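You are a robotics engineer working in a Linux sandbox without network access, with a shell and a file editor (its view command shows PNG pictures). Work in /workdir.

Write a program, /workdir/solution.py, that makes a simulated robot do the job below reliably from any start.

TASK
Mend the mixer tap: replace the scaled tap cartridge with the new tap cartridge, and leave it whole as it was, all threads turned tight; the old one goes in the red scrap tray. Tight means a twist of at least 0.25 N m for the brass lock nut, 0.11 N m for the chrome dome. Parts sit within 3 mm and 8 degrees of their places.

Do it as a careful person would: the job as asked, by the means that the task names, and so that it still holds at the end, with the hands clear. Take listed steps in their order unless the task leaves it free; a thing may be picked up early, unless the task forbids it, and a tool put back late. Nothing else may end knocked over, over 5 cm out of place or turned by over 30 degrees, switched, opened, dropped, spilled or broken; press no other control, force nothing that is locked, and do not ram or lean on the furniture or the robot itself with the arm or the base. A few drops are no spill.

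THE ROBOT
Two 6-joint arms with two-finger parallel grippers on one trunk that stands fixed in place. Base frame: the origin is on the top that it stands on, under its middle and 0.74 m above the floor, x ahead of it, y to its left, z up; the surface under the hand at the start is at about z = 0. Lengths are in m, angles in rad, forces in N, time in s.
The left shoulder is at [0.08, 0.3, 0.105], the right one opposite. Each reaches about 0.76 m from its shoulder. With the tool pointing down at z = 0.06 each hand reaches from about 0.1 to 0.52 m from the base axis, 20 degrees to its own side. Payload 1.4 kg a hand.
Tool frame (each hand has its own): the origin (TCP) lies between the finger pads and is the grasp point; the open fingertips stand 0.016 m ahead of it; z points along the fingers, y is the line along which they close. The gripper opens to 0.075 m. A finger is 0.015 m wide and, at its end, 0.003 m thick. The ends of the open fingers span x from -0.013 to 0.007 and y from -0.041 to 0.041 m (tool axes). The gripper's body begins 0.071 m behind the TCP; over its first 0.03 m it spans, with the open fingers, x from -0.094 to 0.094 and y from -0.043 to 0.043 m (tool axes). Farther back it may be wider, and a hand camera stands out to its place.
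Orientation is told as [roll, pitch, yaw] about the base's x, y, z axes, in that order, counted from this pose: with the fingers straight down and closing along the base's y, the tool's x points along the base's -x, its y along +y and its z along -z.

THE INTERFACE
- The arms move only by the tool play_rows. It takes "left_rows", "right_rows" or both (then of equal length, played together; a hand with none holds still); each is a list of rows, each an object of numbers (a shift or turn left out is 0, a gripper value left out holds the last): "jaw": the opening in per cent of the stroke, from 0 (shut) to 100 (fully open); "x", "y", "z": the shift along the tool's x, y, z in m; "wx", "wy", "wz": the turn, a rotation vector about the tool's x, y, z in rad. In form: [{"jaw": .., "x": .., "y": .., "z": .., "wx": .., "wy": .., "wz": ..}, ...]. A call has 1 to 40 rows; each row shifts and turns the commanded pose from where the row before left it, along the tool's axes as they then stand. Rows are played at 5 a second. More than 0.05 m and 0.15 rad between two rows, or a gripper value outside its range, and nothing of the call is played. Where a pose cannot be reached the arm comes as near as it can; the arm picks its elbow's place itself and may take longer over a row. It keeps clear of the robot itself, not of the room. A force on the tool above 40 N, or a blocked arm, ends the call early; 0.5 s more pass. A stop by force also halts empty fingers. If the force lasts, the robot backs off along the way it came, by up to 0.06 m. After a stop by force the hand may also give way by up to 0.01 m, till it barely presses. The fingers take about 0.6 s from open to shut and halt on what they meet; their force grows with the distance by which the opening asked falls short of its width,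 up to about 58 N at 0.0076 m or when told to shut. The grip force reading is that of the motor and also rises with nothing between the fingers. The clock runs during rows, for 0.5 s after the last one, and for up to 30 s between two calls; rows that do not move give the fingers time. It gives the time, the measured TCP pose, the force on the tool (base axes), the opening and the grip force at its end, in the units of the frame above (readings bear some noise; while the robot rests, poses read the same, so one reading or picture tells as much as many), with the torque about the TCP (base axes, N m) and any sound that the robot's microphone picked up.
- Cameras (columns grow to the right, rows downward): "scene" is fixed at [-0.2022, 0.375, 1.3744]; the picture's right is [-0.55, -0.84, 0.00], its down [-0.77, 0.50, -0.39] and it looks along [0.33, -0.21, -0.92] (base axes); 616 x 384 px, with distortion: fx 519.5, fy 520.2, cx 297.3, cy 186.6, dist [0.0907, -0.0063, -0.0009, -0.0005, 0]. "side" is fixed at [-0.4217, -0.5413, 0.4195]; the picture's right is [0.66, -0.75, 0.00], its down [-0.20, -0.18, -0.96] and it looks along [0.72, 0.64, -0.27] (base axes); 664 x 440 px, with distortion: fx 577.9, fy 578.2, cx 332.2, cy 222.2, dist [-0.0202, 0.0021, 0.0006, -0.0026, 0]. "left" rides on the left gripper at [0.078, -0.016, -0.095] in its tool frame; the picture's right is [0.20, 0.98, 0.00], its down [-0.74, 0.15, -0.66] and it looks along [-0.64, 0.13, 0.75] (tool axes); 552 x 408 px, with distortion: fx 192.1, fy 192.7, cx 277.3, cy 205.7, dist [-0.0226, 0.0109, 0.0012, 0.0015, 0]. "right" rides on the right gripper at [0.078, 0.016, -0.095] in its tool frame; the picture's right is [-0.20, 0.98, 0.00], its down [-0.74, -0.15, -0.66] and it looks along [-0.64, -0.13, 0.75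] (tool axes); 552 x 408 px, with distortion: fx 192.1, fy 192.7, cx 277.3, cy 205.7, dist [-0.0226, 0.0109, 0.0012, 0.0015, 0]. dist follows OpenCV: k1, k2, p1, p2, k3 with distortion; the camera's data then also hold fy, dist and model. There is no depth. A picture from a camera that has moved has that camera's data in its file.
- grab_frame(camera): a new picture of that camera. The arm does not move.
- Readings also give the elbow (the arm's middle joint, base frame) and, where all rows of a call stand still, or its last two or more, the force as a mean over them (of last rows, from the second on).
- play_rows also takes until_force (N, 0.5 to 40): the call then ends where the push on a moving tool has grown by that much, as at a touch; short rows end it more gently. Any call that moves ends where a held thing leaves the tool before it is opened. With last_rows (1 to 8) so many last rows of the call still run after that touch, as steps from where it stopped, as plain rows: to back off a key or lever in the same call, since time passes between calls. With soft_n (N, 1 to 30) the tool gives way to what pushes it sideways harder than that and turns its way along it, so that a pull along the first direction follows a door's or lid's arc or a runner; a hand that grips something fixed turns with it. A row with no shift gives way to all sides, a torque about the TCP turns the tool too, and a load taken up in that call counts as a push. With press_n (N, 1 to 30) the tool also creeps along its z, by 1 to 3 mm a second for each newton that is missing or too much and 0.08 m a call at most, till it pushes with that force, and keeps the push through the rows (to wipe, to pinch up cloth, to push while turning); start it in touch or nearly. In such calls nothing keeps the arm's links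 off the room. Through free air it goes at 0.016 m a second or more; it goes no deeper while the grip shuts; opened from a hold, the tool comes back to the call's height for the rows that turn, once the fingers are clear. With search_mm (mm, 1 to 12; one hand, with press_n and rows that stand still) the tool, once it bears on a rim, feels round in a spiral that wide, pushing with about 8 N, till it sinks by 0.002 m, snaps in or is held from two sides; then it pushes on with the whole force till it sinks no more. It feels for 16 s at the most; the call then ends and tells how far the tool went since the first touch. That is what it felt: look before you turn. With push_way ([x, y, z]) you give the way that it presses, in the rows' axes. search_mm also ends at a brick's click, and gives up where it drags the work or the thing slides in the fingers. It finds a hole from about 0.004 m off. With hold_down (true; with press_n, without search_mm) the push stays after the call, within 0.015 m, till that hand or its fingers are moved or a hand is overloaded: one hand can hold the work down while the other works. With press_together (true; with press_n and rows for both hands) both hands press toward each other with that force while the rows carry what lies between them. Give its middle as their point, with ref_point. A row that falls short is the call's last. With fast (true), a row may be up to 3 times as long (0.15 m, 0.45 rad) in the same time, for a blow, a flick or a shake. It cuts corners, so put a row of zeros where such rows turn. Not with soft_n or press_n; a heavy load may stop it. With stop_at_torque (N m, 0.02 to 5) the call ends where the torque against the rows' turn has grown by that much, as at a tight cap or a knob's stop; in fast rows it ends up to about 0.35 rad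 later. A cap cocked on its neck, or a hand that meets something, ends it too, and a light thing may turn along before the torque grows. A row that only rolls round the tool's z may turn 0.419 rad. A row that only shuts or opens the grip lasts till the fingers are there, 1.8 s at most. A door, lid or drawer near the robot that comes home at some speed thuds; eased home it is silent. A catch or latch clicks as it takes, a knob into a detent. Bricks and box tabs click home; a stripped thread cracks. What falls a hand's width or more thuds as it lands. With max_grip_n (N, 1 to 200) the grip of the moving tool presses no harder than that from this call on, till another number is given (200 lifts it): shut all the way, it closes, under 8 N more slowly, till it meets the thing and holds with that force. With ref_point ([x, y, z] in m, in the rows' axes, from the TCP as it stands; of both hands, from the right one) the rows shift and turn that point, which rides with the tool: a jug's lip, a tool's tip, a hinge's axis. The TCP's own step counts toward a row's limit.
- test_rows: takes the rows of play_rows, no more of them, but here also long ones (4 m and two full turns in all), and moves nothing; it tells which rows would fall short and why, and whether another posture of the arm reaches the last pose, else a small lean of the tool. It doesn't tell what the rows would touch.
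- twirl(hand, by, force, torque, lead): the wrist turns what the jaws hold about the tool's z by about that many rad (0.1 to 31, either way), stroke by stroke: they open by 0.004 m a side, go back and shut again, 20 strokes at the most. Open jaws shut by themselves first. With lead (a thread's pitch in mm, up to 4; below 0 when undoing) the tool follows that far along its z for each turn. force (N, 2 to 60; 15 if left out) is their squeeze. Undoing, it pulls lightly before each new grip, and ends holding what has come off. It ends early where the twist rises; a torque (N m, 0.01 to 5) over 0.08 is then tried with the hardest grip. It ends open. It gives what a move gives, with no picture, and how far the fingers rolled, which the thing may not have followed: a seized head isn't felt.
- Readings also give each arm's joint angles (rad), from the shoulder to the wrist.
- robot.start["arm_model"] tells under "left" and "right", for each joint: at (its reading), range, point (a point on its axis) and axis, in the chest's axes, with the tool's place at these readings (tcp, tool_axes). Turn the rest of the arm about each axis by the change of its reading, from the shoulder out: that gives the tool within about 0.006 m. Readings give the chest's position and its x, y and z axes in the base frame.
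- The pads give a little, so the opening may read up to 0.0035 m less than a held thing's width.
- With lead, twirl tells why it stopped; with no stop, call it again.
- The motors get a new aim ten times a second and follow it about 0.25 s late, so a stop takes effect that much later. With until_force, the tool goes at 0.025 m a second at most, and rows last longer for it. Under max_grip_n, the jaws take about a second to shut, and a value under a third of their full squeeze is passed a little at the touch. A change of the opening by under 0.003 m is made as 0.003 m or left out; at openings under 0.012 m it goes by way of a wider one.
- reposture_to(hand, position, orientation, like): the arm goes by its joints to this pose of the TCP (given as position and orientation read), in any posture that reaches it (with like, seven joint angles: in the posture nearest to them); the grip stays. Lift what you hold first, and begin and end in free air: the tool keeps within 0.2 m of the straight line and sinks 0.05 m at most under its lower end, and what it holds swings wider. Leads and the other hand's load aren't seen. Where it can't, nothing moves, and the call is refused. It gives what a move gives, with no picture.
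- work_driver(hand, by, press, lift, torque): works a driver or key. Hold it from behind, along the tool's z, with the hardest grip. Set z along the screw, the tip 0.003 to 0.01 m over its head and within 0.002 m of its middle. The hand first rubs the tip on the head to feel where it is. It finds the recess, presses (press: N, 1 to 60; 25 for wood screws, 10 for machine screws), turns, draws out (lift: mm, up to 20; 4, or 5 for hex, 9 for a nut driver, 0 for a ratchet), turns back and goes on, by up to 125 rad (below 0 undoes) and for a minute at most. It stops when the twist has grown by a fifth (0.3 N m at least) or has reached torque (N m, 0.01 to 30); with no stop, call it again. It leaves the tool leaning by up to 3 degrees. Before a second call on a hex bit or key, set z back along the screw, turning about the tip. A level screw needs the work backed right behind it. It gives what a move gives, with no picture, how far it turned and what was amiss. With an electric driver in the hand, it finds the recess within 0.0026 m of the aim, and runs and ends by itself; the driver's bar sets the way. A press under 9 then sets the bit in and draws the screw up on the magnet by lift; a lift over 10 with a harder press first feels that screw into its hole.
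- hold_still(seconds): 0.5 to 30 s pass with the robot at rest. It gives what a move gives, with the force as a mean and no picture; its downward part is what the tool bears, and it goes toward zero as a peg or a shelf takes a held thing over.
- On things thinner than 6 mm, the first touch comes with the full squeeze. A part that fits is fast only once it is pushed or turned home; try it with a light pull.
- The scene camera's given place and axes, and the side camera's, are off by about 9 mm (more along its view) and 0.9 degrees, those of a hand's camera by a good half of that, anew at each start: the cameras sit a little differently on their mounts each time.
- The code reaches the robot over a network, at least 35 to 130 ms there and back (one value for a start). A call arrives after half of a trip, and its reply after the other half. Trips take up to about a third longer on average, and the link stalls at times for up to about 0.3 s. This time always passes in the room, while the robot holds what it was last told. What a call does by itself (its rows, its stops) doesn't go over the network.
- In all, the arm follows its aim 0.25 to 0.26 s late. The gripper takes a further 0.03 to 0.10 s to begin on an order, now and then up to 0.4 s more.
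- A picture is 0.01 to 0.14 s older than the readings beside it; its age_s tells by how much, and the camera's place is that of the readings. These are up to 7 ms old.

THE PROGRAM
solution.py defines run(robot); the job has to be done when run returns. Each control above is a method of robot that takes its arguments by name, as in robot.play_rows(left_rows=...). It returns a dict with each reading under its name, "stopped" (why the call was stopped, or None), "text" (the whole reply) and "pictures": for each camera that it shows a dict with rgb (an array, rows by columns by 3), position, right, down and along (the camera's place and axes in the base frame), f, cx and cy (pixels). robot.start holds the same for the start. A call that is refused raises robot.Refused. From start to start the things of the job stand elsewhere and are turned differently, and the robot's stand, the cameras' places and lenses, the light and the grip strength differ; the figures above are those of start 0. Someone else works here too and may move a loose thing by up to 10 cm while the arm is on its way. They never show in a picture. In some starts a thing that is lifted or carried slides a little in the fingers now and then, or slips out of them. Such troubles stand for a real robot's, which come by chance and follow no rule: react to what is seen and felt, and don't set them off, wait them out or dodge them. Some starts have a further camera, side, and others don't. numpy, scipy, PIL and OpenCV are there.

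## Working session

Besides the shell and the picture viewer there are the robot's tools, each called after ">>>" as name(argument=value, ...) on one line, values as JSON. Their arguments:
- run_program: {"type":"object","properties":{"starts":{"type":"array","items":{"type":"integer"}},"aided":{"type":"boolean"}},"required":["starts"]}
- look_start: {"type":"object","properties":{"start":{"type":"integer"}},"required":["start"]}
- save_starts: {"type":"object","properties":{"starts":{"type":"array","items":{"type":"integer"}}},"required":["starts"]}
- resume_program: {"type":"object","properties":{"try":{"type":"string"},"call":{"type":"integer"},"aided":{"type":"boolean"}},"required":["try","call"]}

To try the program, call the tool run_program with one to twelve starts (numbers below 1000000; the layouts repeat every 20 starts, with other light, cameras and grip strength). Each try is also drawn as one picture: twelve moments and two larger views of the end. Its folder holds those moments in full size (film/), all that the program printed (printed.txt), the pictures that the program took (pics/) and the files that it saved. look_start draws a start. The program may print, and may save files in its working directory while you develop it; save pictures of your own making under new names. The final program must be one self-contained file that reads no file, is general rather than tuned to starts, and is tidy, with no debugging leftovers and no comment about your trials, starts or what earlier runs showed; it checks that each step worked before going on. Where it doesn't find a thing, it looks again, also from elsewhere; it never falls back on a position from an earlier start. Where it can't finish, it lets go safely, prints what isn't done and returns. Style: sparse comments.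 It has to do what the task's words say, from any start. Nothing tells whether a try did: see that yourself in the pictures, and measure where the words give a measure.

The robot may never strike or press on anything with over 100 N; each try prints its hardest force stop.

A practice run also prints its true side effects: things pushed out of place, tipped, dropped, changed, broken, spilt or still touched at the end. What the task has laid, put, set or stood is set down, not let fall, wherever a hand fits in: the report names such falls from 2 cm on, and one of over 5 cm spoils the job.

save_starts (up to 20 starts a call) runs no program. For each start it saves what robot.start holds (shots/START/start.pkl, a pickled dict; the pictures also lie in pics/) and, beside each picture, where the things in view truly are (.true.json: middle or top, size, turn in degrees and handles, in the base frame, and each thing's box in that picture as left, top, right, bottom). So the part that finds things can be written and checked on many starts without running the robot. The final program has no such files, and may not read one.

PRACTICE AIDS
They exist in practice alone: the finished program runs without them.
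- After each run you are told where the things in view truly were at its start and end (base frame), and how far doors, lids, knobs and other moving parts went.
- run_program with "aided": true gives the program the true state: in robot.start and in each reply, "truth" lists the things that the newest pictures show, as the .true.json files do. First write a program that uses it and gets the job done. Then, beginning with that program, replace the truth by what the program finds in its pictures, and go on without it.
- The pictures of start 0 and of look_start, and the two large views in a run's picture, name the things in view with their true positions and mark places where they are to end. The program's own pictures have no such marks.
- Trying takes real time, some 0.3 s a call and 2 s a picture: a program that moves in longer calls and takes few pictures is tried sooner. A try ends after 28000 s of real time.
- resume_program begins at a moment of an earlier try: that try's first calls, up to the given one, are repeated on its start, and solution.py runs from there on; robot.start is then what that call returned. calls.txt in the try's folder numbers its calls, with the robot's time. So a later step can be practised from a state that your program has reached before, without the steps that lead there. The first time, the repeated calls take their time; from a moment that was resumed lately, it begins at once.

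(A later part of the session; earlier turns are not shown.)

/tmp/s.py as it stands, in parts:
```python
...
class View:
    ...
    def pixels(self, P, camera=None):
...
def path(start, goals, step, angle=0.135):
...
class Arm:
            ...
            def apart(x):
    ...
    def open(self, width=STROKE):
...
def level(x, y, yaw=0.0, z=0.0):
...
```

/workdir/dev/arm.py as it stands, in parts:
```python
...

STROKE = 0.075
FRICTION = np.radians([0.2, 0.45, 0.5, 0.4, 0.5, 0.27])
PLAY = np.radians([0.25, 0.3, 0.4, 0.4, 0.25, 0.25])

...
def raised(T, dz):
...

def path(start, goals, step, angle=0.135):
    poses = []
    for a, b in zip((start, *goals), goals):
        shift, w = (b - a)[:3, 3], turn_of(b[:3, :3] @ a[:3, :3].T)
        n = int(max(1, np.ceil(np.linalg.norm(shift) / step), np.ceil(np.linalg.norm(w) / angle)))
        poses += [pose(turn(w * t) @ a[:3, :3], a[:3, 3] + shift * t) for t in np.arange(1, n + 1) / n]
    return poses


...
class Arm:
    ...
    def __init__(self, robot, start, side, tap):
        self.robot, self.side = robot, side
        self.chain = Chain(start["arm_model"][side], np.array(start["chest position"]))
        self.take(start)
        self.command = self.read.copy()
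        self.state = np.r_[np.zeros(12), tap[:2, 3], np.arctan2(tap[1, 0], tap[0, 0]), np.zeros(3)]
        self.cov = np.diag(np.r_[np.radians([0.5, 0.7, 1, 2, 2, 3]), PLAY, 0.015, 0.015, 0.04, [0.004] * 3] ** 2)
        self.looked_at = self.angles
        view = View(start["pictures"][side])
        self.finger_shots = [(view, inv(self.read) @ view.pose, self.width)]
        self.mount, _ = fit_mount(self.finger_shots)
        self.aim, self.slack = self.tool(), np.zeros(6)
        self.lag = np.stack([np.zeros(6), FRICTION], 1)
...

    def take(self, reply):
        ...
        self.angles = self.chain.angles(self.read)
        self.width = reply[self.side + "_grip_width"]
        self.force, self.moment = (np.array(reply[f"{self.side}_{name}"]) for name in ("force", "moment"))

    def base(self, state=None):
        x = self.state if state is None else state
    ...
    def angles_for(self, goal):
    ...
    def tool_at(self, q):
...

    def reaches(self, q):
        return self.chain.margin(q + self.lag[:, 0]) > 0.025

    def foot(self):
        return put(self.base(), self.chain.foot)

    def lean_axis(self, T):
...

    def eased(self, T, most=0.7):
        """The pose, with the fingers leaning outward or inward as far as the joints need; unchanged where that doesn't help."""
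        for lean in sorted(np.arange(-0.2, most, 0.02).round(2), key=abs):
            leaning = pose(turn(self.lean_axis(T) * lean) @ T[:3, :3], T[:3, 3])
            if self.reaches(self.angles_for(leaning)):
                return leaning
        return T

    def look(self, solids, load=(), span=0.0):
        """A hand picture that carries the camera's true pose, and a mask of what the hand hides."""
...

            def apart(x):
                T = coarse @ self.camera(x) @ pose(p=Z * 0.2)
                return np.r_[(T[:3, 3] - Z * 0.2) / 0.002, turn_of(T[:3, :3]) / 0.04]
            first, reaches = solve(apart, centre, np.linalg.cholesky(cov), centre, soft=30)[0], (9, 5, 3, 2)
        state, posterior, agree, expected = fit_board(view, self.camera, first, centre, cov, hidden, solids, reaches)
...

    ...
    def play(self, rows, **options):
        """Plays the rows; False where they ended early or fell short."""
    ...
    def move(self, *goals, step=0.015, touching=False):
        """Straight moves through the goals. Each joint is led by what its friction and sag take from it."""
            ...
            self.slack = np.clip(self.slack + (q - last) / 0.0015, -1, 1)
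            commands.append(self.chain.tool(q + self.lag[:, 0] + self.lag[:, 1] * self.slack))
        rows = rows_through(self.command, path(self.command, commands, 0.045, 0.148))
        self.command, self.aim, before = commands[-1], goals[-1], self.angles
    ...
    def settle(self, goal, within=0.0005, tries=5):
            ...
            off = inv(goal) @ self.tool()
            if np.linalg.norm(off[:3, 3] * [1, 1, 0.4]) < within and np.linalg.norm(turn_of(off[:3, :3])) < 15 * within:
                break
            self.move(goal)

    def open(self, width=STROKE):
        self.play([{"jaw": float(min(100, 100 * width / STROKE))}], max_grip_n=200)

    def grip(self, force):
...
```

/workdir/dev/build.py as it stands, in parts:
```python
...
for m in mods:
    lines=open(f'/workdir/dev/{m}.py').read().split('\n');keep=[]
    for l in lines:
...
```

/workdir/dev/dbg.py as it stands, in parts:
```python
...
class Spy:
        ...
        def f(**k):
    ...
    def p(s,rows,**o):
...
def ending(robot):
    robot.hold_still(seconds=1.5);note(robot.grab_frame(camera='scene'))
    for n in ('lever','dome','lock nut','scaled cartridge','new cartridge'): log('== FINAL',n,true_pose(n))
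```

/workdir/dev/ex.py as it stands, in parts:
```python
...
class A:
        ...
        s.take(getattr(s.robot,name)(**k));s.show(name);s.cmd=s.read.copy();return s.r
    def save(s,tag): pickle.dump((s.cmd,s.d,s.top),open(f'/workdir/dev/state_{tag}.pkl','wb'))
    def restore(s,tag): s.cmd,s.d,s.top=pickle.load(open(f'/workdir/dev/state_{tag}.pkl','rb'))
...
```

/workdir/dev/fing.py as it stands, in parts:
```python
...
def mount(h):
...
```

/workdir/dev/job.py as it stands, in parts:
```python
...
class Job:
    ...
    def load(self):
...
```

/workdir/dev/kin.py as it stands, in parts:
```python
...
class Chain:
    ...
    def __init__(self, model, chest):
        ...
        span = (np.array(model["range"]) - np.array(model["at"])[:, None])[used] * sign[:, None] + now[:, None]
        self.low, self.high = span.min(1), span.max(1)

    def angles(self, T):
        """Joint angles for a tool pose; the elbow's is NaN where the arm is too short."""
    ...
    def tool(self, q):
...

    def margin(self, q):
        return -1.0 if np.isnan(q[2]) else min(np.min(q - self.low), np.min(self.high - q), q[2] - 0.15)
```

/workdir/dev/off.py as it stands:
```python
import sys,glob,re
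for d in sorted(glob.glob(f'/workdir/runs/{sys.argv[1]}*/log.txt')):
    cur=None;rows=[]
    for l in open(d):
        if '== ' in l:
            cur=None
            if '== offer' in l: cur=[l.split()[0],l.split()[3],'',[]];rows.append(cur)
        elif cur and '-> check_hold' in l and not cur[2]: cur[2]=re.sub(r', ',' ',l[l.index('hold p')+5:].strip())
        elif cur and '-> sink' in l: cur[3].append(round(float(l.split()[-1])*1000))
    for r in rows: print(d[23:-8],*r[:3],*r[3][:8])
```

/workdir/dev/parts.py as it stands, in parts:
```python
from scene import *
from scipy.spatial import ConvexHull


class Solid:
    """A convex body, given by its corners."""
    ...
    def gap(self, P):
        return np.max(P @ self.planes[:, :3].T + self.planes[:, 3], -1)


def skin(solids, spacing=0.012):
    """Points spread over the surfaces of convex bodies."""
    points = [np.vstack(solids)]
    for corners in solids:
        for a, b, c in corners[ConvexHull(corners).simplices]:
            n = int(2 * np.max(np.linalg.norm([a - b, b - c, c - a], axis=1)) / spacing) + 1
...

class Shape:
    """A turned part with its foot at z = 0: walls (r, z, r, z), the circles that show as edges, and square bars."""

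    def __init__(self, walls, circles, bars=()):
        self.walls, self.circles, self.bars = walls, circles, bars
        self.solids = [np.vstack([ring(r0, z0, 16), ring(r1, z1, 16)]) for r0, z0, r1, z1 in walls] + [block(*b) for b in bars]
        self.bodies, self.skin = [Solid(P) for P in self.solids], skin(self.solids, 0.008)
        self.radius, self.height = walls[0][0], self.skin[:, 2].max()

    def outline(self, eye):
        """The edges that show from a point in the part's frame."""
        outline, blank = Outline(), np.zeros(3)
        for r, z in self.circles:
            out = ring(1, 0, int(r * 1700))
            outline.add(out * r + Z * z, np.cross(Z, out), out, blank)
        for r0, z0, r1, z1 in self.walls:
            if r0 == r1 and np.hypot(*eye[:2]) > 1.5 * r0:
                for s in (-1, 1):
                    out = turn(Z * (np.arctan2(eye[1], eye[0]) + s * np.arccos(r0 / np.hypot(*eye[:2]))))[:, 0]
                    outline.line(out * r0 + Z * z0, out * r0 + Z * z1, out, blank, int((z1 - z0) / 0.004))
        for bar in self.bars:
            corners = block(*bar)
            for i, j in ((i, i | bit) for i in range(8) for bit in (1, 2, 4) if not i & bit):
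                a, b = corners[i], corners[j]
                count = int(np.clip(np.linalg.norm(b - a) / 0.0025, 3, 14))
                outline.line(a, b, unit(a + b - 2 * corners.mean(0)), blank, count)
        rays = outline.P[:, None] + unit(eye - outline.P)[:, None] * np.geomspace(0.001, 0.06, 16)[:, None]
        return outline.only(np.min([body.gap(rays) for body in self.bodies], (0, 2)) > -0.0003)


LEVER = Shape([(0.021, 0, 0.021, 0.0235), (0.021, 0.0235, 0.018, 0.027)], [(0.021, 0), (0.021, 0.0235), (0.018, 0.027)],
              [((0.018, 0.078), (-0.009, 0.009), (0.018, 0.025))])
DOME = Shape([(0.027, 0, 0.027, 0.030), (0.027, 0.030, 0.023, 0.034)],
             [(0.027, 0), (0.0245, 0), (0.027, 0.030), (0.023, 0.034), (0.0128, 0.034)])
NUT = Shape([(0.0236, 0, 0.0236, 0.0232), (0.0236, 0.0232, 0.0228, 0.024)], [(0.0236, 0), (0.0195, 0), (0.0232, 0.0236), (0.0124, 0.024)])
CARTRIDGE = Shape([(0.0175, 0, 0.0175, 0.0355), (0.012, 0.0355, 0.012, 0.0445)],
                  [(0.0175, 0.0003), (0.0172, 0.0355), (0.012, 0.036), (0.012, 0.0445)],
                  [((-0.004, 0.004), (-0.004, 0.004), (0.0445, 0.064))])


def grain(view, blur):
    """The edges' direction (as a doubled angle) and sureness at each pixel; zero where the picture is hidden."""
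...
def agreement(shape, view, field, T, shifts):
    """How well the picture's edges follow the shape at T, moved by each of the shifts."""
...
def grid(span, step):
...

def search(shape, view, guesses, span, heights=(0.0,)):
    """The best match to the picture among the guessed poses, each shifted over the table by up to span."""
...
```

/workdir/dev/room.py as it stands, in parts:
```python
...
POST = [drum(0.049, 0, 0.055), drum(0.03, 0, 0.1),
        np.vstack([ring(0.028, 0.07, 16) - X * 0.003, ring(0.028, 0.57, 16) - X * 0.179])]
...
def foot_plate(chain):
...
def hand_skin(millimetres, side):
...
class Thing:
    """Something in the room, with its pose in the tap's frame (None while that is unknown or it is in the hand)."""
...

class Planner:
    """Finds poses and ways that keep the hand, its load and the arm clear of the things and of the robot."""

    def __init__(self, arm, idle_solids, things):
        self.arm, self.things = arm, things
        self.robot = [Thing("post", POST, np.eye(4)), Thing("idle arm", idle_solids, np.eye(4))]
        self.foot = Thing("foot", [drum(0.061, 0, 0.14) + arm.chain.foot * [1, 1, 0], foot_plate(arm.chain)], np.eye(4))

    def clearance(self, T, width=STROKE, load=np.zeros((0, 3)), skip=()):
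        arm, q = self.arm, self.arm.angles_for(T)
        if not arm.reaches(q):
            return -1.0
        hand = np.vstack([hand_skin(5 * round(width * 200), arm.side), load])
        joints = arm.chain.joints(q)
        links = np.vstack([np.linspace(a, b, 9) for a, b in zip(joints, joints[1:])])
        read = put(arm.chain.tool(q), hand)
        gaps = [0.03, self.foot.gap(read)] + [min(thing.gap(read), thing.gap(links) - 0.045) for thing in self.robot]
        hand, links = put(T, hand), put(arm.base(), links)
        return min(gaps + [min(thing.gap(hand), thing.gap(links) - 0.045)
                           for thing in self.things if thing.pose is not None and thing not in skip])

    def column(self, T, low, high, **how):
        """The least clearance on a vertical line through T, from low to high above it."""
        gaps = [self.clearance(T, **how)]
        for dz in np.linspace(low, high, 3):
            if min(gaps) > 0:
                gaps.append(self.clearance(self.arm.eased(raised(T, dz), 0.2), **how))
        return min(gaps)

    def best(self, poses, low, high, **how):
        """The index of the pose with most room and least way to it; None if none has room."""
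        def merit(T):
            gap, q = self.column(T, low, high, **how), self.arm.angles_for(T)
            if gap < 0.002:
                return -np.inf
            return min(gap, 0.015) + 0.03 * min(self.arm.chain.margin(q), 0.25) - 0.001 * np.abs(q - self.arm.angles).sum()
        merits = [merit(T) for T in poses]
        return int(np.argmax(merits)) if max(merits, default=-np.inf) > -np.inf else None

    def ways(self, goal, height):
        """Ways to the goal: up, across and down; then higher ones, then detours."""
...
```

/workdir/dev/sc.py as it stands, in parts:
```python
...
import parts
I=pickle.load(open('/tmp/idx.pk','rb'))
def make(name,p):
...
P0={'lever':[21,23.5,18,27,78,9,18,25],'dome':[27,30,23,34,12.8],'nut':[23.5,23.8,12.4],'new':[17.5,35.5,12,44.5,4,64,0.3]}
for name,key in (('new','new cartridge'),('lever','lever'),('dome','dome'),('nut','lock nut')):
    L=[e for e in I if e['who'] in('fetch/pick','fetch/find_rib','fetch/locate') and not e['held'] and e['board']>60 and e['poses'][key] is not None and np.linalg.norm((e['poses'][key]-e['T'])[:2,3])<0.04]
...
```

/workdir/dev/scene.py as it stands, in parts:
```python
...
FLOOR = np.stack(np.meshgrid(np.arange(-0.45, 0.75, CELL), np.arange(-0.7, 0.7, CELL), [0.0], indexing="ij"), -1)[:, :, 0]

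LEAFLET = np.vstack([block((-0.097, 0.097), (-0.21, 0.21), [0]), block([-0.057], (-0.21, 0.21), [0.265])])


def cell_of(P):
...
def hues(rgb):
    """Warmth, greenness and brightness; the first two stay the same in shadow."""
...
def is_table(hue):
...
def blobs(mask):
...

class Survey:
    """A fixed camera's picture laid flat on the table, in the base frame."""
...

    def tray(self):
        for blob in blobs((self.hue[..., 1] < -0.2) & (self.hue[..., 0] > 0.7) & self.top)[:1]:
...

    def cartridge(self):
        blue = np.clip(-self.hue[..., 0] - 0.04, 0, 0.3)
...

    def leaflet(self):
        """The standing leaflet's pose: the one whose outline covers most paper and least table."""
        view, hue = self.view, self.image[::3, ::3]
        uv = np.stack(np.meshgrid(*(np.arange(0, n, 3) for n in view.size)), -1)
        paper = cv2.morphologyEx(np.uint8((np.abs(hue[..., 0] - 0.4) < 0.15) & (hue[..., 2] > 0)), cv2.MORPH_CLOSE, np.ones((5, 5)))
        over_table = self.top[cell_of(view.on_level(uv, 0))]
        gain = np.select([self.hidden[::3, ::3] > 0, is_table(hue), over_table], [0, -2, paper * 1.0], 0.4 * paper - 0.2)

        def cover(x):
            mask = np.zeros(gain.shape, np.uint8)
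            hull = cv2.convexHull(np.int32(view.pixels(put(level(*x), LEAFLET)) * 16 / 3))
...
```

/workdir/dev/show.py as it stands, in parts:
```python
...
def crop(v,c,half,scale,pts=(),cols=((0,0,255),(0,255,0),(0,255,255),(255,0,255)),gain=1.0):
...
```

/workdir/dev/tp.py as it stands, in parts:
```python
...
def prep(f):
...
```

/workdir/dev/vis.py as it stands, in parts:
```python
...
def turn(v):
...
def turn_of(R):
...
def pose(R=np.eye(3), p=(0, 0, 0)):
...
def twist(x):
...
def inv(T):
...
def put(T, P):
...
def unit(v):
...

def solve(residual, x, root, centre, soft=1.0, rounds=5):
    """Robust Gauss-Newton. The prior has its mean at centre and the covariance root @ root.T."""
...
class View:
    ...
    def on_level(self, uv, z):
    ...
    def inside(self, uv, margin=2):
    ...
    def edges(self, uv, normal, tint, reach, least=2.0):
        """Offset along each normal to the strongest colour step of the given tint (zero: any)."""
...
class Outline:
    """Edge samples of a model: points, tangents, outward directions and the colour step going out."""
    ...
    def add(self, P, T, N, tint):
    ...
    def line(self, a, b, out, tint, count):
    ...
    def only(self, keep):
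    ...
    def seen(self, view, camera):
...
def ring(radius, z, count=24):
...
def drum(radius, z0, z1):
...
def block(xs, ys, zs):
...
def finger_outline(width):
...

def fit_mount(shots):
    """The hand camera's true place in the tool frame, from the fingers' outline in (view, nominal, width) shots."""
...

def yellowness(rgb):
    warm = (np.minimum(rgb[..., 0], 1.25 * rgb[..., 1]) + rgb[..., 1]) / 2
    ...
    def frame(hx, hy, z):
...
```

```bash
cd /workdir; mkdir -p dev/old; cp dev/{vis,kin,arm,scene,parts,room,job,dbg}.py dev/old/; rm -f dev/state_?.pkl dev/xp.py dev/ex.py
python - <<'E'
s=open('dev/parts.py').read()
a=s.index('class Shape:');b=s.index('def grain')
s=s[:a]+'''class Shape:
    """A turned part with its foot at z = 0: walls (r, z, r, z), the circles that show as edges (r, z, or r, z, x, y)
    and square bars. rests holds the ways it can lie on a level, each as a turn and the headings worth telling apart."""

    def __init__(self, walls, circles, rests, bars=()):
        self.walls, self.circles, self.bars = walls, circles, bars
        self.solids = [np.vstack([ring(r0, z0, 16), ring(r1, z1, 16)]) for r0, z0, r1, z1 in walls] + [block(*b) for b in bars]
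        self.bodies, self.skin = [Solid(P) for P in self.solids], np.vstack(self.solids + [skin(self.solids, 0.01)])
        self.radius, self.height, self.middle = walls[0][0], self.skin[:, 2].max(), Z * walls[0][3] / 2
        self.headings = rests[0][1]
        self.rests = [turn(Z * yaw) @ R for R, yaws in rests for yaw in yaws]

    def laid(self, R, p):
        """The pose, turned by R, in which its middle is over p and its lowest point is level with p."""
        return pose(R, p - np.r_[(R @ self.middle)[:2], np.min(self.skin @ R[2])])

    def nudged(self, T, shift, w):
        """The pose, shifted and turned about the part's middle."""
        middle = put(T, self.middle)
        return pose(turn(w), middle + shift) @ pose(p=-middle) @ T

    def outline(self, eye):
        """The edges that show from a point in the part's frame."""
        outline, blank = Outline(), np.zeros(3)
        for r, z, *centre in self.circles:
            out = ring(1, 0, max(10, int(r * 1700)))
            outline.add(out * r + [*(centre or (0, 0)), z], np.cross(Z, out), out, blank)
        for r0, z0, r1, z1 in self.walls:
            if r0 == r1 and np.hypot(*eye[:2]) > 1.5 * r0:
                for s in (-1, 1):
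                    out = turn(Z * (np.arctan2(eye[1], eye[0]) + s * np.arccos(r0 / np.hypot(*eye[:2]))))[:, 0]
                    outline.line(out * r0 + Z * z0, out * r0 + Z * z1, out, blank, int((z1 - z0) / 0.004))
        for bar in self.bars:
            corners = block(*bar)
            for i, j in ((i, i | bit) for i in range(8) for bit in (1, 2, 4) if not i & bit):
                a, b = corners[i], corners[j]
                count = int(np.clip(np.linalg.norm(b - a) / 0.0025, 3, 14))
                outline.line(a, b, unit(a + b - 2 * corners.mean(0)), blank, count)
        return outline.only(~np.any([body.hides(outline.P, eye) for body in self.bodies], 0))


ALL_ROUND = np.arange(24) * np.pi / 12
UPRIGHT, SIDEWAYS, INVERTED = (turn(X * a) for a in (0, np.pi / 2, np.pi))
RING_RESTS = [(UPRIGHT, [0]), (INVERTED, [0]), (SIDEWAYS, ALL_ROUND)]
LEVER = Shape([(0.021, 0, 0.021, 0.0235), (0.021, 0.0235, 0.018, 0.027)],
              [(0.0212, 0), (0.0212, 0.0235), (0.018, 0.0273), (0.0026, 0.0273, 0.01, -0.004), (0.0026, 0.0273, 0.01, 0.004)],
              [(R, ALL_ROUND) for R in (UPRIGHT, INVERTED, turn(Y * 0.155) @ SIDEWAYS, turn(Y * 0.155) @ SIDEWAYS.T)],
              [((0.018, 0.0775), (-0.0088, 0.0088), (0.018, 0.025))])
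DOME = Shape([(0.027, 0, 0.027, 0.030), (0.027, 0.030, 0.023, 0.034)],
             [(0.0272, 0), (0.0245, 0), (0.0273, 0.030), (0.0233, 0.034), (0.0128, 0.034)], RING_RESTS)
NUT = Shape([(0.0236, 0, 0.0236, 0.0236)], [(0.0236, 0), (0.0195, 0), (0.0236, 0.0234), (0.0124, 0.0236)], RING_RESTS)
CARTRIDGE = Shape([(0.0175, 0, 0.0175, 0.0358), (0.0122, 0.0358, 0.0122, 0.0457)],
                  [(0.0175, 0.0002), (0.0175, 0.0358), (0.0122, 0.0358), (0.0122, 0.0457)],
                  [(UPRIGHT, ALL_ROUND[:6:2]), (SIDEWAYS, ALL_ROUND)], [((-0.004, 0.004), (-0.004, 0.004), (0.0457, 0.064))])


@lru_cache(6)
'''+s[b:]
s=s.replace('''        return np.max(P @ self.planes[:, :3].T + self.planes[:, 3], -1)
''','''        return np.max(P @ self.planes[:, :3].T + self.planes[:, 3], -1)

    def hides(self, P, eye):
        """For each point, whether the straight line to the eye cuts through the body."""
        depth = -(P @ self.planes[:, :3].T + self.planes[:, 3] + 0.0003)
        slope = (eye - P) @ self.planes[:, :3].T + 1e-12
        return np.where(slope < 0, depth / slope, 0).max(1, initial=0) < np.where(slope > 0, depth / slope, 1).min(1, initial=1)
''')
s=s.replace("from scipy.spatial import ConvexHull","from scipy.spatial import ConvexHull\nfrom functools import lru_cache")
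a=s.index('def search(')
s=s[:a]+'''def search(shape, view, guesses, span, heights=(0.0,), keep=4):
    """The best matches to the picture, as (score, pose), among the guessed poses, each shifted sideways by up to span."""
    pixel = max(np.linalg.norm(guesses[0][:3, 3] - view.pose[:3, 3]) - 0.02, 0.08) / view.f[0]

    def shifted(T, blur, reach, step):
        shifts = block(grid(reach, step), grid(reach, step), heights)
        score = agreement(shape, view, grain(view, blur), T, shifts)
        return score.max(), pose(p=shifts[score.argmax()]) @ T

    def refined(T):
        turns = grid(0.13, 0.043) if shape.bars or abs(T[2, 2]) < 0.9 else [0]
        return ranked(shifted(shape.nudged(T, 0, Z * yaw), 0, min(3 * pixel, span), pixel) for yaw in turns)[0]
    if span > 3 * pixel:
        guesses = [T for _, T in ranked(shifted(T, 1.5, span, 3 * pixel) for T in guesses)[:keep]]
    return ranked(map(refined, guesses))
'''
open('dev/parts.py','w').write(s)
s=open('dev/vis.py').read()
s=s.replace('''def solve(''','''def ranked(pairs):
    return sorted(pairs, key=lambda pair: -pair[0])


def solve(''',1)
open('dev/vis.py','w').write(s)
E
cat > dev/fp.py <<'E'
# false positives for a perched part on the tap
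import sys,time;sys.path.insert(0,'/workdir/dev')
from tp import *
from parts import grid
I=pickle.load(open('/tmp/idx.pk','rb'))
TIL=[np.zeros(3)]+[turn(Z*a)[:,0]*0.2 for a in ALL_ROUND[::4]]
def ontap(e): return tuple(n for n in('lever','dome','lock nut','scaled cartridge','new cartridge') if e['poses'][n] is not None and np.hypot(*e['poses'][n][:2,3])<.01)
import collections
G=collections.defaultdict(list)
for e in I:
    if not e['held'] and e['board']>100 and e['T'][2,3]>0.14 and np.hypot(*e['T'][:2,3])<.02: G[ontap(e)].append(e)
for k,L in G.items():
    print(k,len(L))
    for name,sh,seat in (('lever',LEVER,.103),('dome',DOME,.068),('lock nut',NUT,.072),('scaled cartridge',CARTRIDGE,.056)):
        order=['lever','dome','lock nut','scaled cartridge'];i=order.index(k[0]) if k[0] in order else 3
        if order.index(name) not in (i,i-1): continue
        out=[];t=time.time()
        for e in L[::max(1,len(L)//7)][:7]:
            e,v=prep(e['f']);top=.12 if sh is not CARTRIDGE else .08
            g=[sh.nudged(level(0,0,y,z),0,w) for z in np.arange(seat,top+.002,.004) for y in sh.headings for w in TIL]
            s,T=search(sh,v,g,0.008,keep=20)[0];out.append(f"{s:.2f}@{T[2,3]*1000:.0f},{np.hypot(*T[:2,3])*1000:.0f},{np.degrees(np.arccos(T[2,2])):.0f}")
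        print('   ',name,'TRUE ' if name==k[0] else 'false',*out,round((time.time()-t)/7,1))
E
python dev/fp.py
```

```text
('lever', 'dome', 'lock nut', 'scaled cartridge') 62
    lever TRUE  0.60@103,6,11 0.69@103,1,0 0.69@103,1,0 0.65@103,0,0 0.81@103,1,0 0.65@103,6,11 0.70@103,0,0 2.2
('dome', 'lock nut', 'scaled cartridge') 24
    lever false 0.31@103,11,11 0.37@103,10,11 0.38@103,9,11 0.48@103,9,11 0.43@103,9,11 0.38@103,12,11 0.37@103,9,11 2.7
    dome TRUE  0.61@68,0,0 0.61@68,1,0 0.64@68,1,0 0.75@68,1,0 0.74@68,1,0 0.61@68,0,0 0.73@68,1,0 0.2
('lock nut', 'scaled cartridge') 24
    dome false 0.49@68,0,11 0.49@68,1,11 0.58@68,0,11 0.55@68,1,11 0.57@68,1,11 0.48@68,4,11 0.48@68,8,11 0.2
    lock nut TRUE  0.72@72,1,0 0.82@72,1,0 0.81@72,1,0 0.77@76,6,11 0.81@72,1,0 0.79@72,1,0 0.82@72,1,0 0.2
('scaled cartridge',) 20
    lock nut false 0.52@72,5,11 0.54@72,6,11 0.50@72,8,11 0.52@80,6,11 0.54@84,7,11 0.56@80,7,11 0.48@84,10,11 0.2
    scaled cartridge TRUE  0.67@56,0,0 0.65@56,0,0 0.64@56,0,0 0.66@56,1,0 0.66@56,0,0 0.55@56,0,0 0.60@56,1,0 0.7
```

```bash
cd /workdir; python - <<'E'
s=open('dev/fp.py').read()
s=s.replace("top=.12 if sh is not CARTRIDGE else .08","""top=.12 if sh is not CARTRIDGE else .08
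            under=[(S_,z_) for S_,z_ in ((DOME,.068),(NUT,.072),(CARTRIDGE,.056),(TAP,0))][order.index(name):]
            m=np.zeros(v.hidden.shape,np.uint8)
            for S_,z_ in under:
                eye=v.pose[:3,3];o=S_.outline(eye-Z*z_)
                keep=~np.any([b.hides(o.P+Z*(z_-z2),eye-Z*z2) for S2,z2 in under for b in S2.bodies],0)
                seg=v.pixels(np.stack([o.P[keep]+Z*z_+o.T[keep]*k for k in(-.002,.002)],1))
                cv2.polylines(m,np.int32(seg.round()),False,1,W)
            v.hidden=np.maximum(v.hidden,m)
            if len(ims)<12 and len(out)<4 and name!=k[0] or (len(out)<0): 
                v2=View(e['pic']);v2.rgb[m>0]*=np.array([.6,1,.6]);ims.append(crop(v2,v.pixels(Z*.085),(65,65),3))""")
s=s.replace("import collections","import collections,show\nW=int(sys.argv[1]);ims=[]\nTAP=Shape([(.027,.012,.027,.068),(.021,.068,.021,.08)],[(.027,.0125),(.027,.068),(.021,.068),(.021,.08),(.018,.08)],[(UPRIGHT,[0])])")
s+="show.grid(ims,4)\n"
open('dev/fp.py','w').write(s)
E
python dev/fp.py 2
```

```text
('lever', 'dome', 'lock nut', 'scaled cartridge') 62
    lever TRUE  0.47@103,1,0 0.62@103,2,0 0.57@103,5,11 0.54@103,0,0 0.66@103,1,0 0.53@103,1,0 0.58@103,1,0 2.3
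('dome', 'lock nut', 'scaled cartridge') 24
    lever false 0.27@119,8,11 0.23@111,6,11 0.25@103,9,11 0.25@103,9,11 0.23@103,8,11 0.20@111,12,11 0.21@103,6,11 2.7
    dome TRUE  0.40@68,0,0 0.42@68,2,0 0.45@68,8,11 0.53@68,2,0 0.51@68,1,0 0.42@68,1,0 0.51@68,1,0 0.2
('lock nut', 'scaled cartridge') 24
    dome false 0.20@120,13,11 0.30@72,7,11 0.25@84,2,11 0.23@68,9,11 0.27@76,10,11 0.30@68,7,11 0.25@76,12,0 0.2
    lock nut TRUE  0.47@76,1,11 0.58@76,1,11 0.51@84,5,11 0.54@72,1,0 0.52@72,3,11 0.56@72,5,11 0.53@76,2,11 0.2
('scaled cartridge',) 20
    lock nut false 0.31@72,7,11 0.26@80,4,11 0.29@72,14,11 0.29@84,6,11 0.34@84,5,11 0.24@76,6,11 0.24@76,6,11 0.2
    scaled cartridge TRUE  0.38@56,0,0 0.41@56,11,11 0.37@56,0,0 0.42@60,2,0 0.44@56,11,11 0.32@64,7,11 0.36@56,1,0 0.6
```

View /workdir/v/a.png

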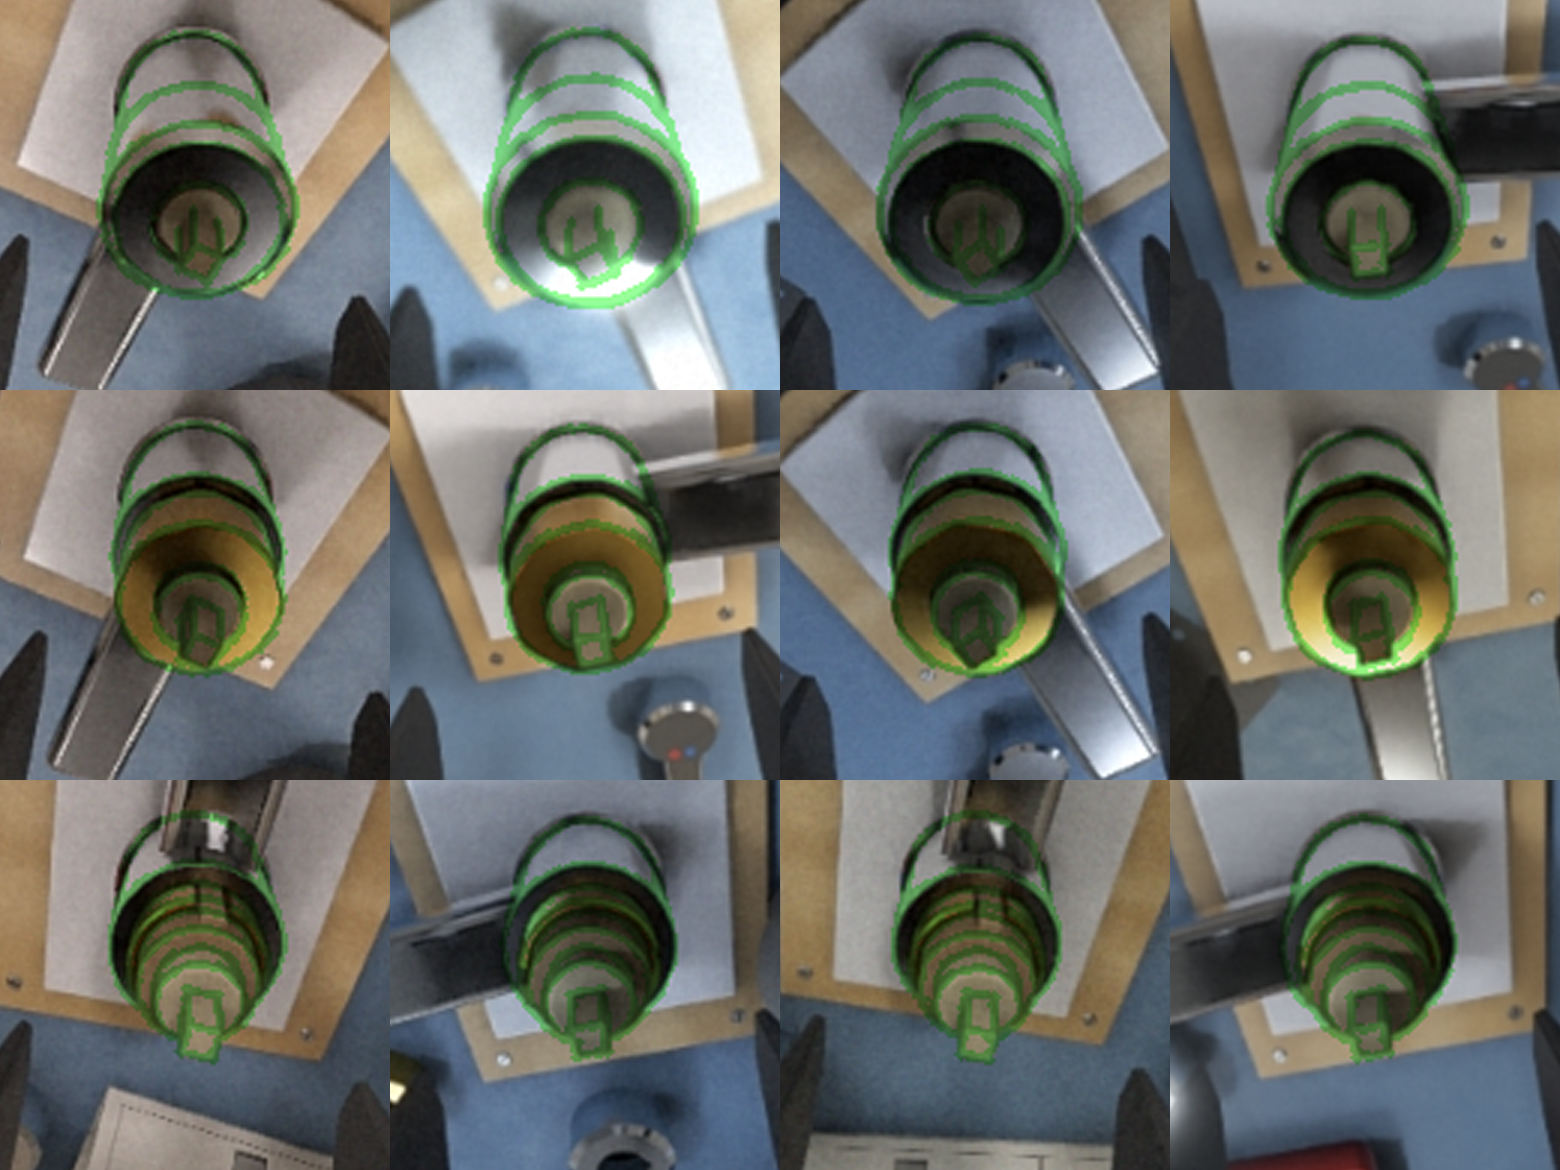

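```bash
cd /workdir; python - <<'E'
def sub(f,a,b,c=1):
    s=open(f).read();assert a in s,(f,a);open(f,'w').write(s.replace(a,b,c))
def cut(f,a,b,new):
    s=open(f).read();i=s.index(a);j=s.index(b,i) if b else len(s);open(f,'w').write(s[:i]+new+s[j:])
A='dev/arm.py'
cut(A,"    def reaches(self, q):","    def foot(self):",'''    def margins(self, T):
        return self.chain.margins(self.angles_for(T) + self.lag[:, 0])

''')
cut(A,"    def eased(self","    def look(",'''    def eased(self, T, most=0.7):
        """The pose, with the fingers leaning outward or inward as far as the arm's stretch needs, if that helps."""
        for lean in sorted(np.arange(-0.2, most, 0.02).round(2), key=abs):
            leaning = pose(turn(self.lean_axis(T) * lean) @ T[:3, :3], T[:3, 3])
            if self.margins(leaning)[1:4].min() > JOINT_MARGIN:
                return leaning
        return T

''')
sub(A,"STROKE = 0.075\n","STROKE = 0.075\nJOINT_MARGIN = 0.025\n")
sub(A,'''        self.finger_shots = [(view, inv(self.read) @ view.pose, self.width)]
        self.mount, _ = fit_mount(self.finger_shots)
''','''        self.mount = fit_mount(view, inv(self.read) @ view.pose, self.width)
''')
sub(A,"self.robot, self.side = robot, side\n","self.robot, self.side, self.snapped = robot, side, False\n")
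sub(A,'''for name in ("force", "moment"))
''','''for name in ("force", "moment"))
        self.snapped |= "snap" in reply["text"]
''')
sub(A,"            commands.append(self.chain.tool(q + self.lag[:, 0] + self.lag[:, 1] * self.slack))\n",
'''            q = q + self.lag[:, 0] + self.lag[:, 1] * self.slack
            commands.append(self.chain.tool(np.clip(q, self.chain.low + 0.005, self.chain.high - 0.005)))
''')
sub(A,'''            if np.linalg.norm(off[:3, 3] * [1, 1, 0.4]) < within and np.linalg.norm(turn_of(off[:3, :3])) < 15 * within:
                break
            self.move(goal)
''','''            if apart(goal, self.tool()) < within and np.linalg.norm(turn_of(off[:3, :3])) < 20 * within or not self.move(goal):
                break
''')
sub(A,"def path(",'''def apart(A, B):
    """The distance between two poses, with height counting less."""
    return np.linalg.norm((A - B)[:3, 3] * [1, 1, 0.4])


def path(''')
sub(A,"def apart(x):","def misfit(x):");sub(A,"solve(apart,","solve(misfit,")
sub(A,'''        self.play([{"jaw": float(min(100, 100 * width / STROKE))}], max_grip_n=200)
''','''        if abs(min(width, STROKE) - self.width) > 0.003:
            self.play([{"jaw": float(min(100, 100 * width / STROKE))}], max_grip_n=200)
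''')
cut('dev/kin.py',"    def margin(",None,'''    def margins(self, q):
        return np.nan_to_num(np.minimum(q - self.low, self.high - q), nan=-1)
''')
sub('dev/kin.py',"span.min(1), span.max(1)\n","span.min(1), span.max(1)\n        self.low[2] = 0.15\n")
cut('dev/vis.py',"def fit_mount(","def yellowness",'''def fit_mount(view, nominal, width):
    """The hand camera's true place in the tool frame, from the fingers' outline."""
    outline, x = finger_outline(width), np.zeros(6)
    for reach in (14, 8, 4, 2):
        uv, n = outline.seen(view, nominal @ twist(x))
        offset, ok = view.edges(uv, n, outline.tint, reach)
        P, target, n = outline.P[ok], (uv + n * offset[:, None])[ok], n[ok]

        def residual(x):
            return np.sum((view.pixels(P, nominal @ twist(x)) - target) * n, 1) / 0.4
        x = solve(residual, x, np.array([0.0035, 0.0035, 0.007, 0.005, 0.005, 0.005]), np.zeros(6), soft=reach / 2)[0]
    return nominal @ twist(x)


''')
S='dev/scene.py'
cut(S,"    def tray(self):","    def cartridge(","")
cut(S,"    def leaflet(self):",None,'''    def leaflet(self):
        """The standing leaflet's pose: the one whose outline covers most paper and least table."""
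        view, hue = self.view, self.image[::3, ::3]
        paper = cv2.morphologyEx(np.uint8((np.abs(hue[..., 0] - 0.4) < 0.15) & (hue[..., 2] > 0)), cv2.MORPH_CLOSE, np.ones((5, 5)))
        over_table = self.top[cell_of(view.on_level(coarse_pixels(view), 0))]
        gain = np.select([self.hidden[::3, ::3] > 0, is_table(hue), over_table], [0, -2, paper * 1.0], 0.4 * paper - 0.2)
        places = FLOOR[::10, ::10][(self.top & ~self.table)[::10, ::10]]
        cover, _, T = best_cover(view, gain, LEAFLET, places, np.arange(16) * np.pi / 8)
        return T if cover > 200 else None
''')
sub(S,"class Survey:",'''def coarse_pixels(view):
    return np.stack(np.meshgrid(*(np.arange(0, n, 3) for n in view.size)), -1)


def best_cover(view, gain, corners, places, yaws):
    """The level pose at which a convex body covers most gain on the coarse pixels, with that gain and its area."""
    def covered(x):
        hull = cv2.convexHull(np.int32(np.clip(view.pixels(put(level(*x), corners)), -2000, 2000) * 16 / 3))
        return gain[cv2.fillConvexPoly(np.zeros(gain.shape, np.uint8), hull, 1, shift=4) > 0]

    def best(tries):
        return max(tries, key=lambda x: covered(x).sum())
    tries = [best(places * [1, 1, 0] + Z * yaw) for yaw in yaws]
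    for size in np.repeat([0.03, 0.015, 0.007, 0.003], 3):
        tries = [best(x + block(*[(0, -size, size)] * 3) * [1, 1, 5]) for x in tries]
    x = best(tries)
    return covered(x).sum(), covered(x).size, level(*x)


def find_tray(view, hidden, on_table):
    """The red tray's pose, or None where less than about half of it shows."""
    hue, P = hues(view.smooth[::3, ::3]), view.on_level(coarse_pixels(view), 0.015)
    red = (hue[..., 1] < -0.25) & (hue[..., 0] > 0.45) & on_table(P)
    for blob in blobs(red)[:1]:
        gain = np.where(red, 1, hidden[::3, ::3] - 1)
        cover, area, T = best_cover(view, gain, TRAY, np.median(P[blob], 0)[None], np.arange(6) * np.pi / 6)
        if cover > 0.35 * area and view.inside(view.pixels(T[:3, 3]), 15):
            return T


class Survey:''')
sub(S,"\nLEAFLET =","TRAY = block((-0.06, 0.06), (-0.05, 0.05), (0, 0.028))\nLEAFLET =")
open('dev/parts.py','a').write('''

def consensus(shape, views, guesses):
    """The pose near one of the guesses that suits all the pictures best, with its score. A picture without the board
    in it may be off by some millimetres."""
    slack = block(grid(0.006, 0.0012), grid(0.006, 0.0012), [0])

    def score(T, blur):
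        return np.mean([agreement(shape, view, grain(view, blur), T, slack / (6 if view.board > 60 else 1)).max() for view in views])

    def climbed(T):
        for size, blur in ((0.003, 1.5), (0.003, 1.5), (0.002, 0), (0.002, 0), (0.001, 0)):
            best = score(T, blur)
            for x in np.vstack([np.eye(6), -np.eye(6)]) * size * [1, 1, 1, 40, 40, 25]:
                moved = shape.nudged(T, x[:3], x[3:])
                if (new := score(moved, blur)) > best + 0.15 * np.hypot(*x[3:5]):
                    best, T = new, moved
        return best, T
    return ranked(climbed(T) for _, T in ranked((score(T, 1.5), T) for T in guesses)[:4])[0]
''')
sub('dev/parts.py',"@lru_cache(6)","@lru_cache(8)")
R='dev/room.py'
cut(R,"class Planner:",None,'''class Planner:
    """Finds poses and ways that keep the hand, its load and the arm clear of the things and of the robot."""

    def __init__(self, arm, idle_solids, things):
        self.arm, self.things, self.dice = arm, things, np.random.default_rng(0)
        self.robot = [Thing("post", POST, np.eye(4)), Thing("idle arm", idle_solids, np.eye(4))]
        self.foot = Thing("foot", [drum(0.061, 0, 0.14) + arm.chain.foot * [1, 1, 0], foot_plate(arm.chain)], np.eye(4))

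    def clearance(self, T, width=STROKE, load=np.zeros((0, 3)), close=()):
        """The least gap to anything. The fingers' ends and the load are allowed close to the things in close."""
        arm, q = self.arm, self.arm.angles_for(T)
        if arm.margins(T).min() < JOINT_MARGIN:
            return -1.0
        hand = hand_skin(5 * round(min(width, STROKE) * 200), arm.side)
        rear, hand = put(T, hand[hand[:, 2] < -0.04]), np.vstack([hand, load])
        joints = arm.chain.joints(q)
        links = np.vstack([np.linspace(a, b, 9) for a, b in zip(joints, joints[1:])])
        read = put(arm.chain.tool(q), hand)
        gaps = [0.03, self.foot.gap(read)] + [min(thing.gap(read), thing.gap(links) - 0.045) for thing in self.robot]
        hand, links = put(T, hand), put(arm.base(), links)
        return min(gaps + [min(thing.gap(rear) - 0.002 if thing in close else thing.gap(hand), thing.gap(links) - 0.045)
                           for thing in self.things if thing.pose is not None])

    def column(self, T, low=0.0, high=0.0, **how):
        """The least clearance on a vertical line through T, from low to high above it."""
        gaps = [self.clearance(T, **how)]
        for dz in {low, high / 2, high} - {0}:
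            if min(gaps) > 0:
                gaps.append(self.clearance(self.arm.eased(raised(T, dz), 0.2), **how))
        return min(gaps)

    def roomy(self, options, pose_of=lambda T: T, least=0.003, **how):
        """The options that have room, those with most room and least way to them first."""
        merits = []
        for option in options:
            T = pose_of(option)
            if (gap := self.column(T, **how)) > least:
                way = np.abs(self.arm.angles_for(T) - self.arm.angles).sum()
                merits.append((min(gap, 0.015) + 0.03 * min(self.arm.margins(T).min(), 0.25) - 0.001 * way, option))
        return [option for _, option in ranked(merits)]

    def in_sight(self, T, p, but=()):
        """Whether nothing stands between the point and the camera of a hand at T."""
        ends = np.array([p, put(T, self.arm.mount[:3, 3])])
        things = [(thing, thing.pose) for thing in self.things if thing.pose is not None and thing not in but]
        for thing, place in things + [(thing, self.arm.base()) for thing in self.robot + [self.foot]]:
            near, eye = put(inv(place), ends)
            if any(body.hides(near[None], eye)[0] for body in thing.bodies):
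                return False
        return True

    def between(self, a, b):
        count = int(np.abs((b - a) / (0.05, 0.05, 0.05, 0.1, 0.1, 0.12)).max())
        return np.linspace(a, b, count + 2)[1:]

    def detour(self, a, b, free):
        """Joint angles that lead from a to b, found by growing a tree from each end; None if they don't meet."""
        def grow(tree, q):
            trail = min(tree, key=lambda trail: np.abs((trail[-1] - q) * (3, 3, 3, 2, 2, 1)).sum())
            for step in self.between(trail[-1], q):
                if not free(self.arm.tool_at(step)):
                    return trail, False
                trail = trail + [step]
                tree.append(trail)
            return trail, True

        trees = [[[a]], [[b]]]
        for n in range(250):
            q = a + (b - a) * self.dice.uniform(0, 1, 6) + self.dice.normal(0, (0.35, 0.25, 0.3, 0.25, 0.2, 0.7))
            trail = grow(trees[n % 2], q)[0]
            other, met = grow(trees[1 - n % 2], trail[-1])
            if met:
                stops, way = (trail + other[::-1])[::1 - 2 * (n % 2)], [a]
                while stops:
                    last = next((i for i in range(len(stops) - 1, 0, -3)
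                                 if all(free(self.arm.tool_at(q)) for q in self.between(way[-1], stops[i]))), 0)
                    way, stops = way + list(self.between(way[-1], stops[last])), stops[last + 1:]
                return way[1:]

    def ways(self, goal, height, **how):
        """Free ways to the goal: up, across and down, then detours."""
        arm, start = self.arm, self.arm.eased(self.arm.tool())
        ends = [(T[:3, 3], max(self.clearance(T, **how), -0.01) - 0.003) for T in (start, goal)]

        def free(T):
            return self.clearance(T, **how) > min(spare, *(gap + 0.25 * np.linalg.norm(T[:3, 3] - p) for p, gap in ends))

        def climb(T):
            return [T, *takewhile(free, map(arm.eased, path(T, [raised(T, max(0, height + extra - T[2, 3]))], 0.02)))]

        for spare, extra, direct in ([(0.012, 0.02 * n, True) for n in range(6)] + [(0.012, 0.02, False), (0.012, 0.06, False)]
                                     + [(0.005, 0.03 * n, True) for n in range(4)] + [(0.005, 0.02, False), (0.005, 0.06, False)]):
            up, down = climb(start), climb(goal)[::-1]
            a, b = arm.angles_for(up[-1]), arm.angles_for(down[0])
            across = self.between(a, b) if direct else self.detour(a, b, free)
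            if across is not None and all(free(arm.tool_at(q)) for q in across[1:]):
                yield up[1:] + [arm.tool_at(q) for q in across] + down[1:]

    def route(self, goal, height, onward=(), **how):
        """A free way that the robot agrees to, and to the poses onward from its end; None if there is none."""
        for way in islice(self.ways(goal, height, **how), 8):
            samples = way[::-1][::1 + len(way) // 36][::-1]
            allowed = self.arm.allowed([*samples, *onward])
            if allowed == len(samples) + len(onward):
                return way
            if allowed >= len(samples) - 1:
                return None
''')
sub(R,"from functools import lru_cache","from itertools import islice, takewhile")
E
cat > dev/ed.py <<'E'
def sub(f,a,b,c=1):
    f='/workdir/dev/'+f+'.py';s=open(f).read();assert a in s,(f,a);open(f,'w').write(s.replace(a,b,c))
def cut(f,a,b,new):
    f='/workdir/dev/'+f+'.py';s=open(f).read();i=s.index(a);j=s.index(b,i) if b else len(s);open(f,'w').write(s[:i]+new+s[j:])
E
cat dev/ts.py
```

```text
import sys,glob,time;sys.path.insert(0,'/workdir/dev')
from show import *
from cam import truth
from scene import *
import scene
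def ball(c,r): return c+r*unit(block((-1,0,1),(-1,0,1),(-1,0,1)))
def solids(st):
    out=[]
    for s in ('left','right'):
        ch=Chain(st['arm_model'][s],np.array(st['chest position']));T=read_pose(st,s);J=np.vstack([ch.foot*[1,1,0],ch.joints(ch.angles(T)),T[:3,3]-T[:3,2]*.08])
        out+=[np.vstack([ball(a,.045),ball(b,.045)]) for a,b in zip(J,J[1:])]+[put(T,P) for P in hand_solids(.075)]
    return out
bm=scene.best_match;sc=[]
def b2(*a): r=bm(*a);sc.append(round(float(r[0]),2));return r
scene.best_match=b2
ims=[]
for i in (map(int,sys.argv[1:]) if sys.argv[1:] else range(80)):
    st=pickle.load(open(f'/workdir/shots/{i}/start.pkl','rb'));v=View(st['pictures']['scene']);t0=time.time();sc.clear()
    s=Survey(v,solids(st));tr={}
    for k in range(i%20,80,20): tr.update(truth(k))
    B,T,C,L=s.tap(),s.tray(),s.cartridge(),s.leaflet();off=B[:2,3]-tr['chrome dome']['centre'][:2]
    def e(T,n,dy,mod):
        if T is None or n not in tr: return None if T is None else '?'
        return [*((T[:2,3]-off-tr[n]['centre'][:2])*1000).round().astype(int).tolist(),round((np.degrees(heading(T))-tr[n]['yaw']-dy+mod/2)%mod-mod/2)]
    print(i,(off*1000).round(),e(B,'chrome dome',-90,360)[2],'tray',e(T,'red scrap tray',0,180),'cart',e(C,'new tap cartridge',0,1e-3),'leaf',e(L,'leaflet',-90,360),round(np.degrees(wrap(heading(L)-heading(B)))),sc,round(time.time()-t0,1))
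    if sys.argv[1:]:
        ims.append(crop(v,(308,192),(308,192),1,[v.pixels(put(L,block(np.linspace(-.097,.097,2),np.linspace(-.21,.21,30),[0]))),v.pixels(put(L,block([-0.057],np.linspace(-.21,.21,30),[0.265]))),v.pixels(put(B,board_outline().P))] if L is not None else []));ims[-1][s.hidden>0]//=2
if ims: grid(ims,3)
```

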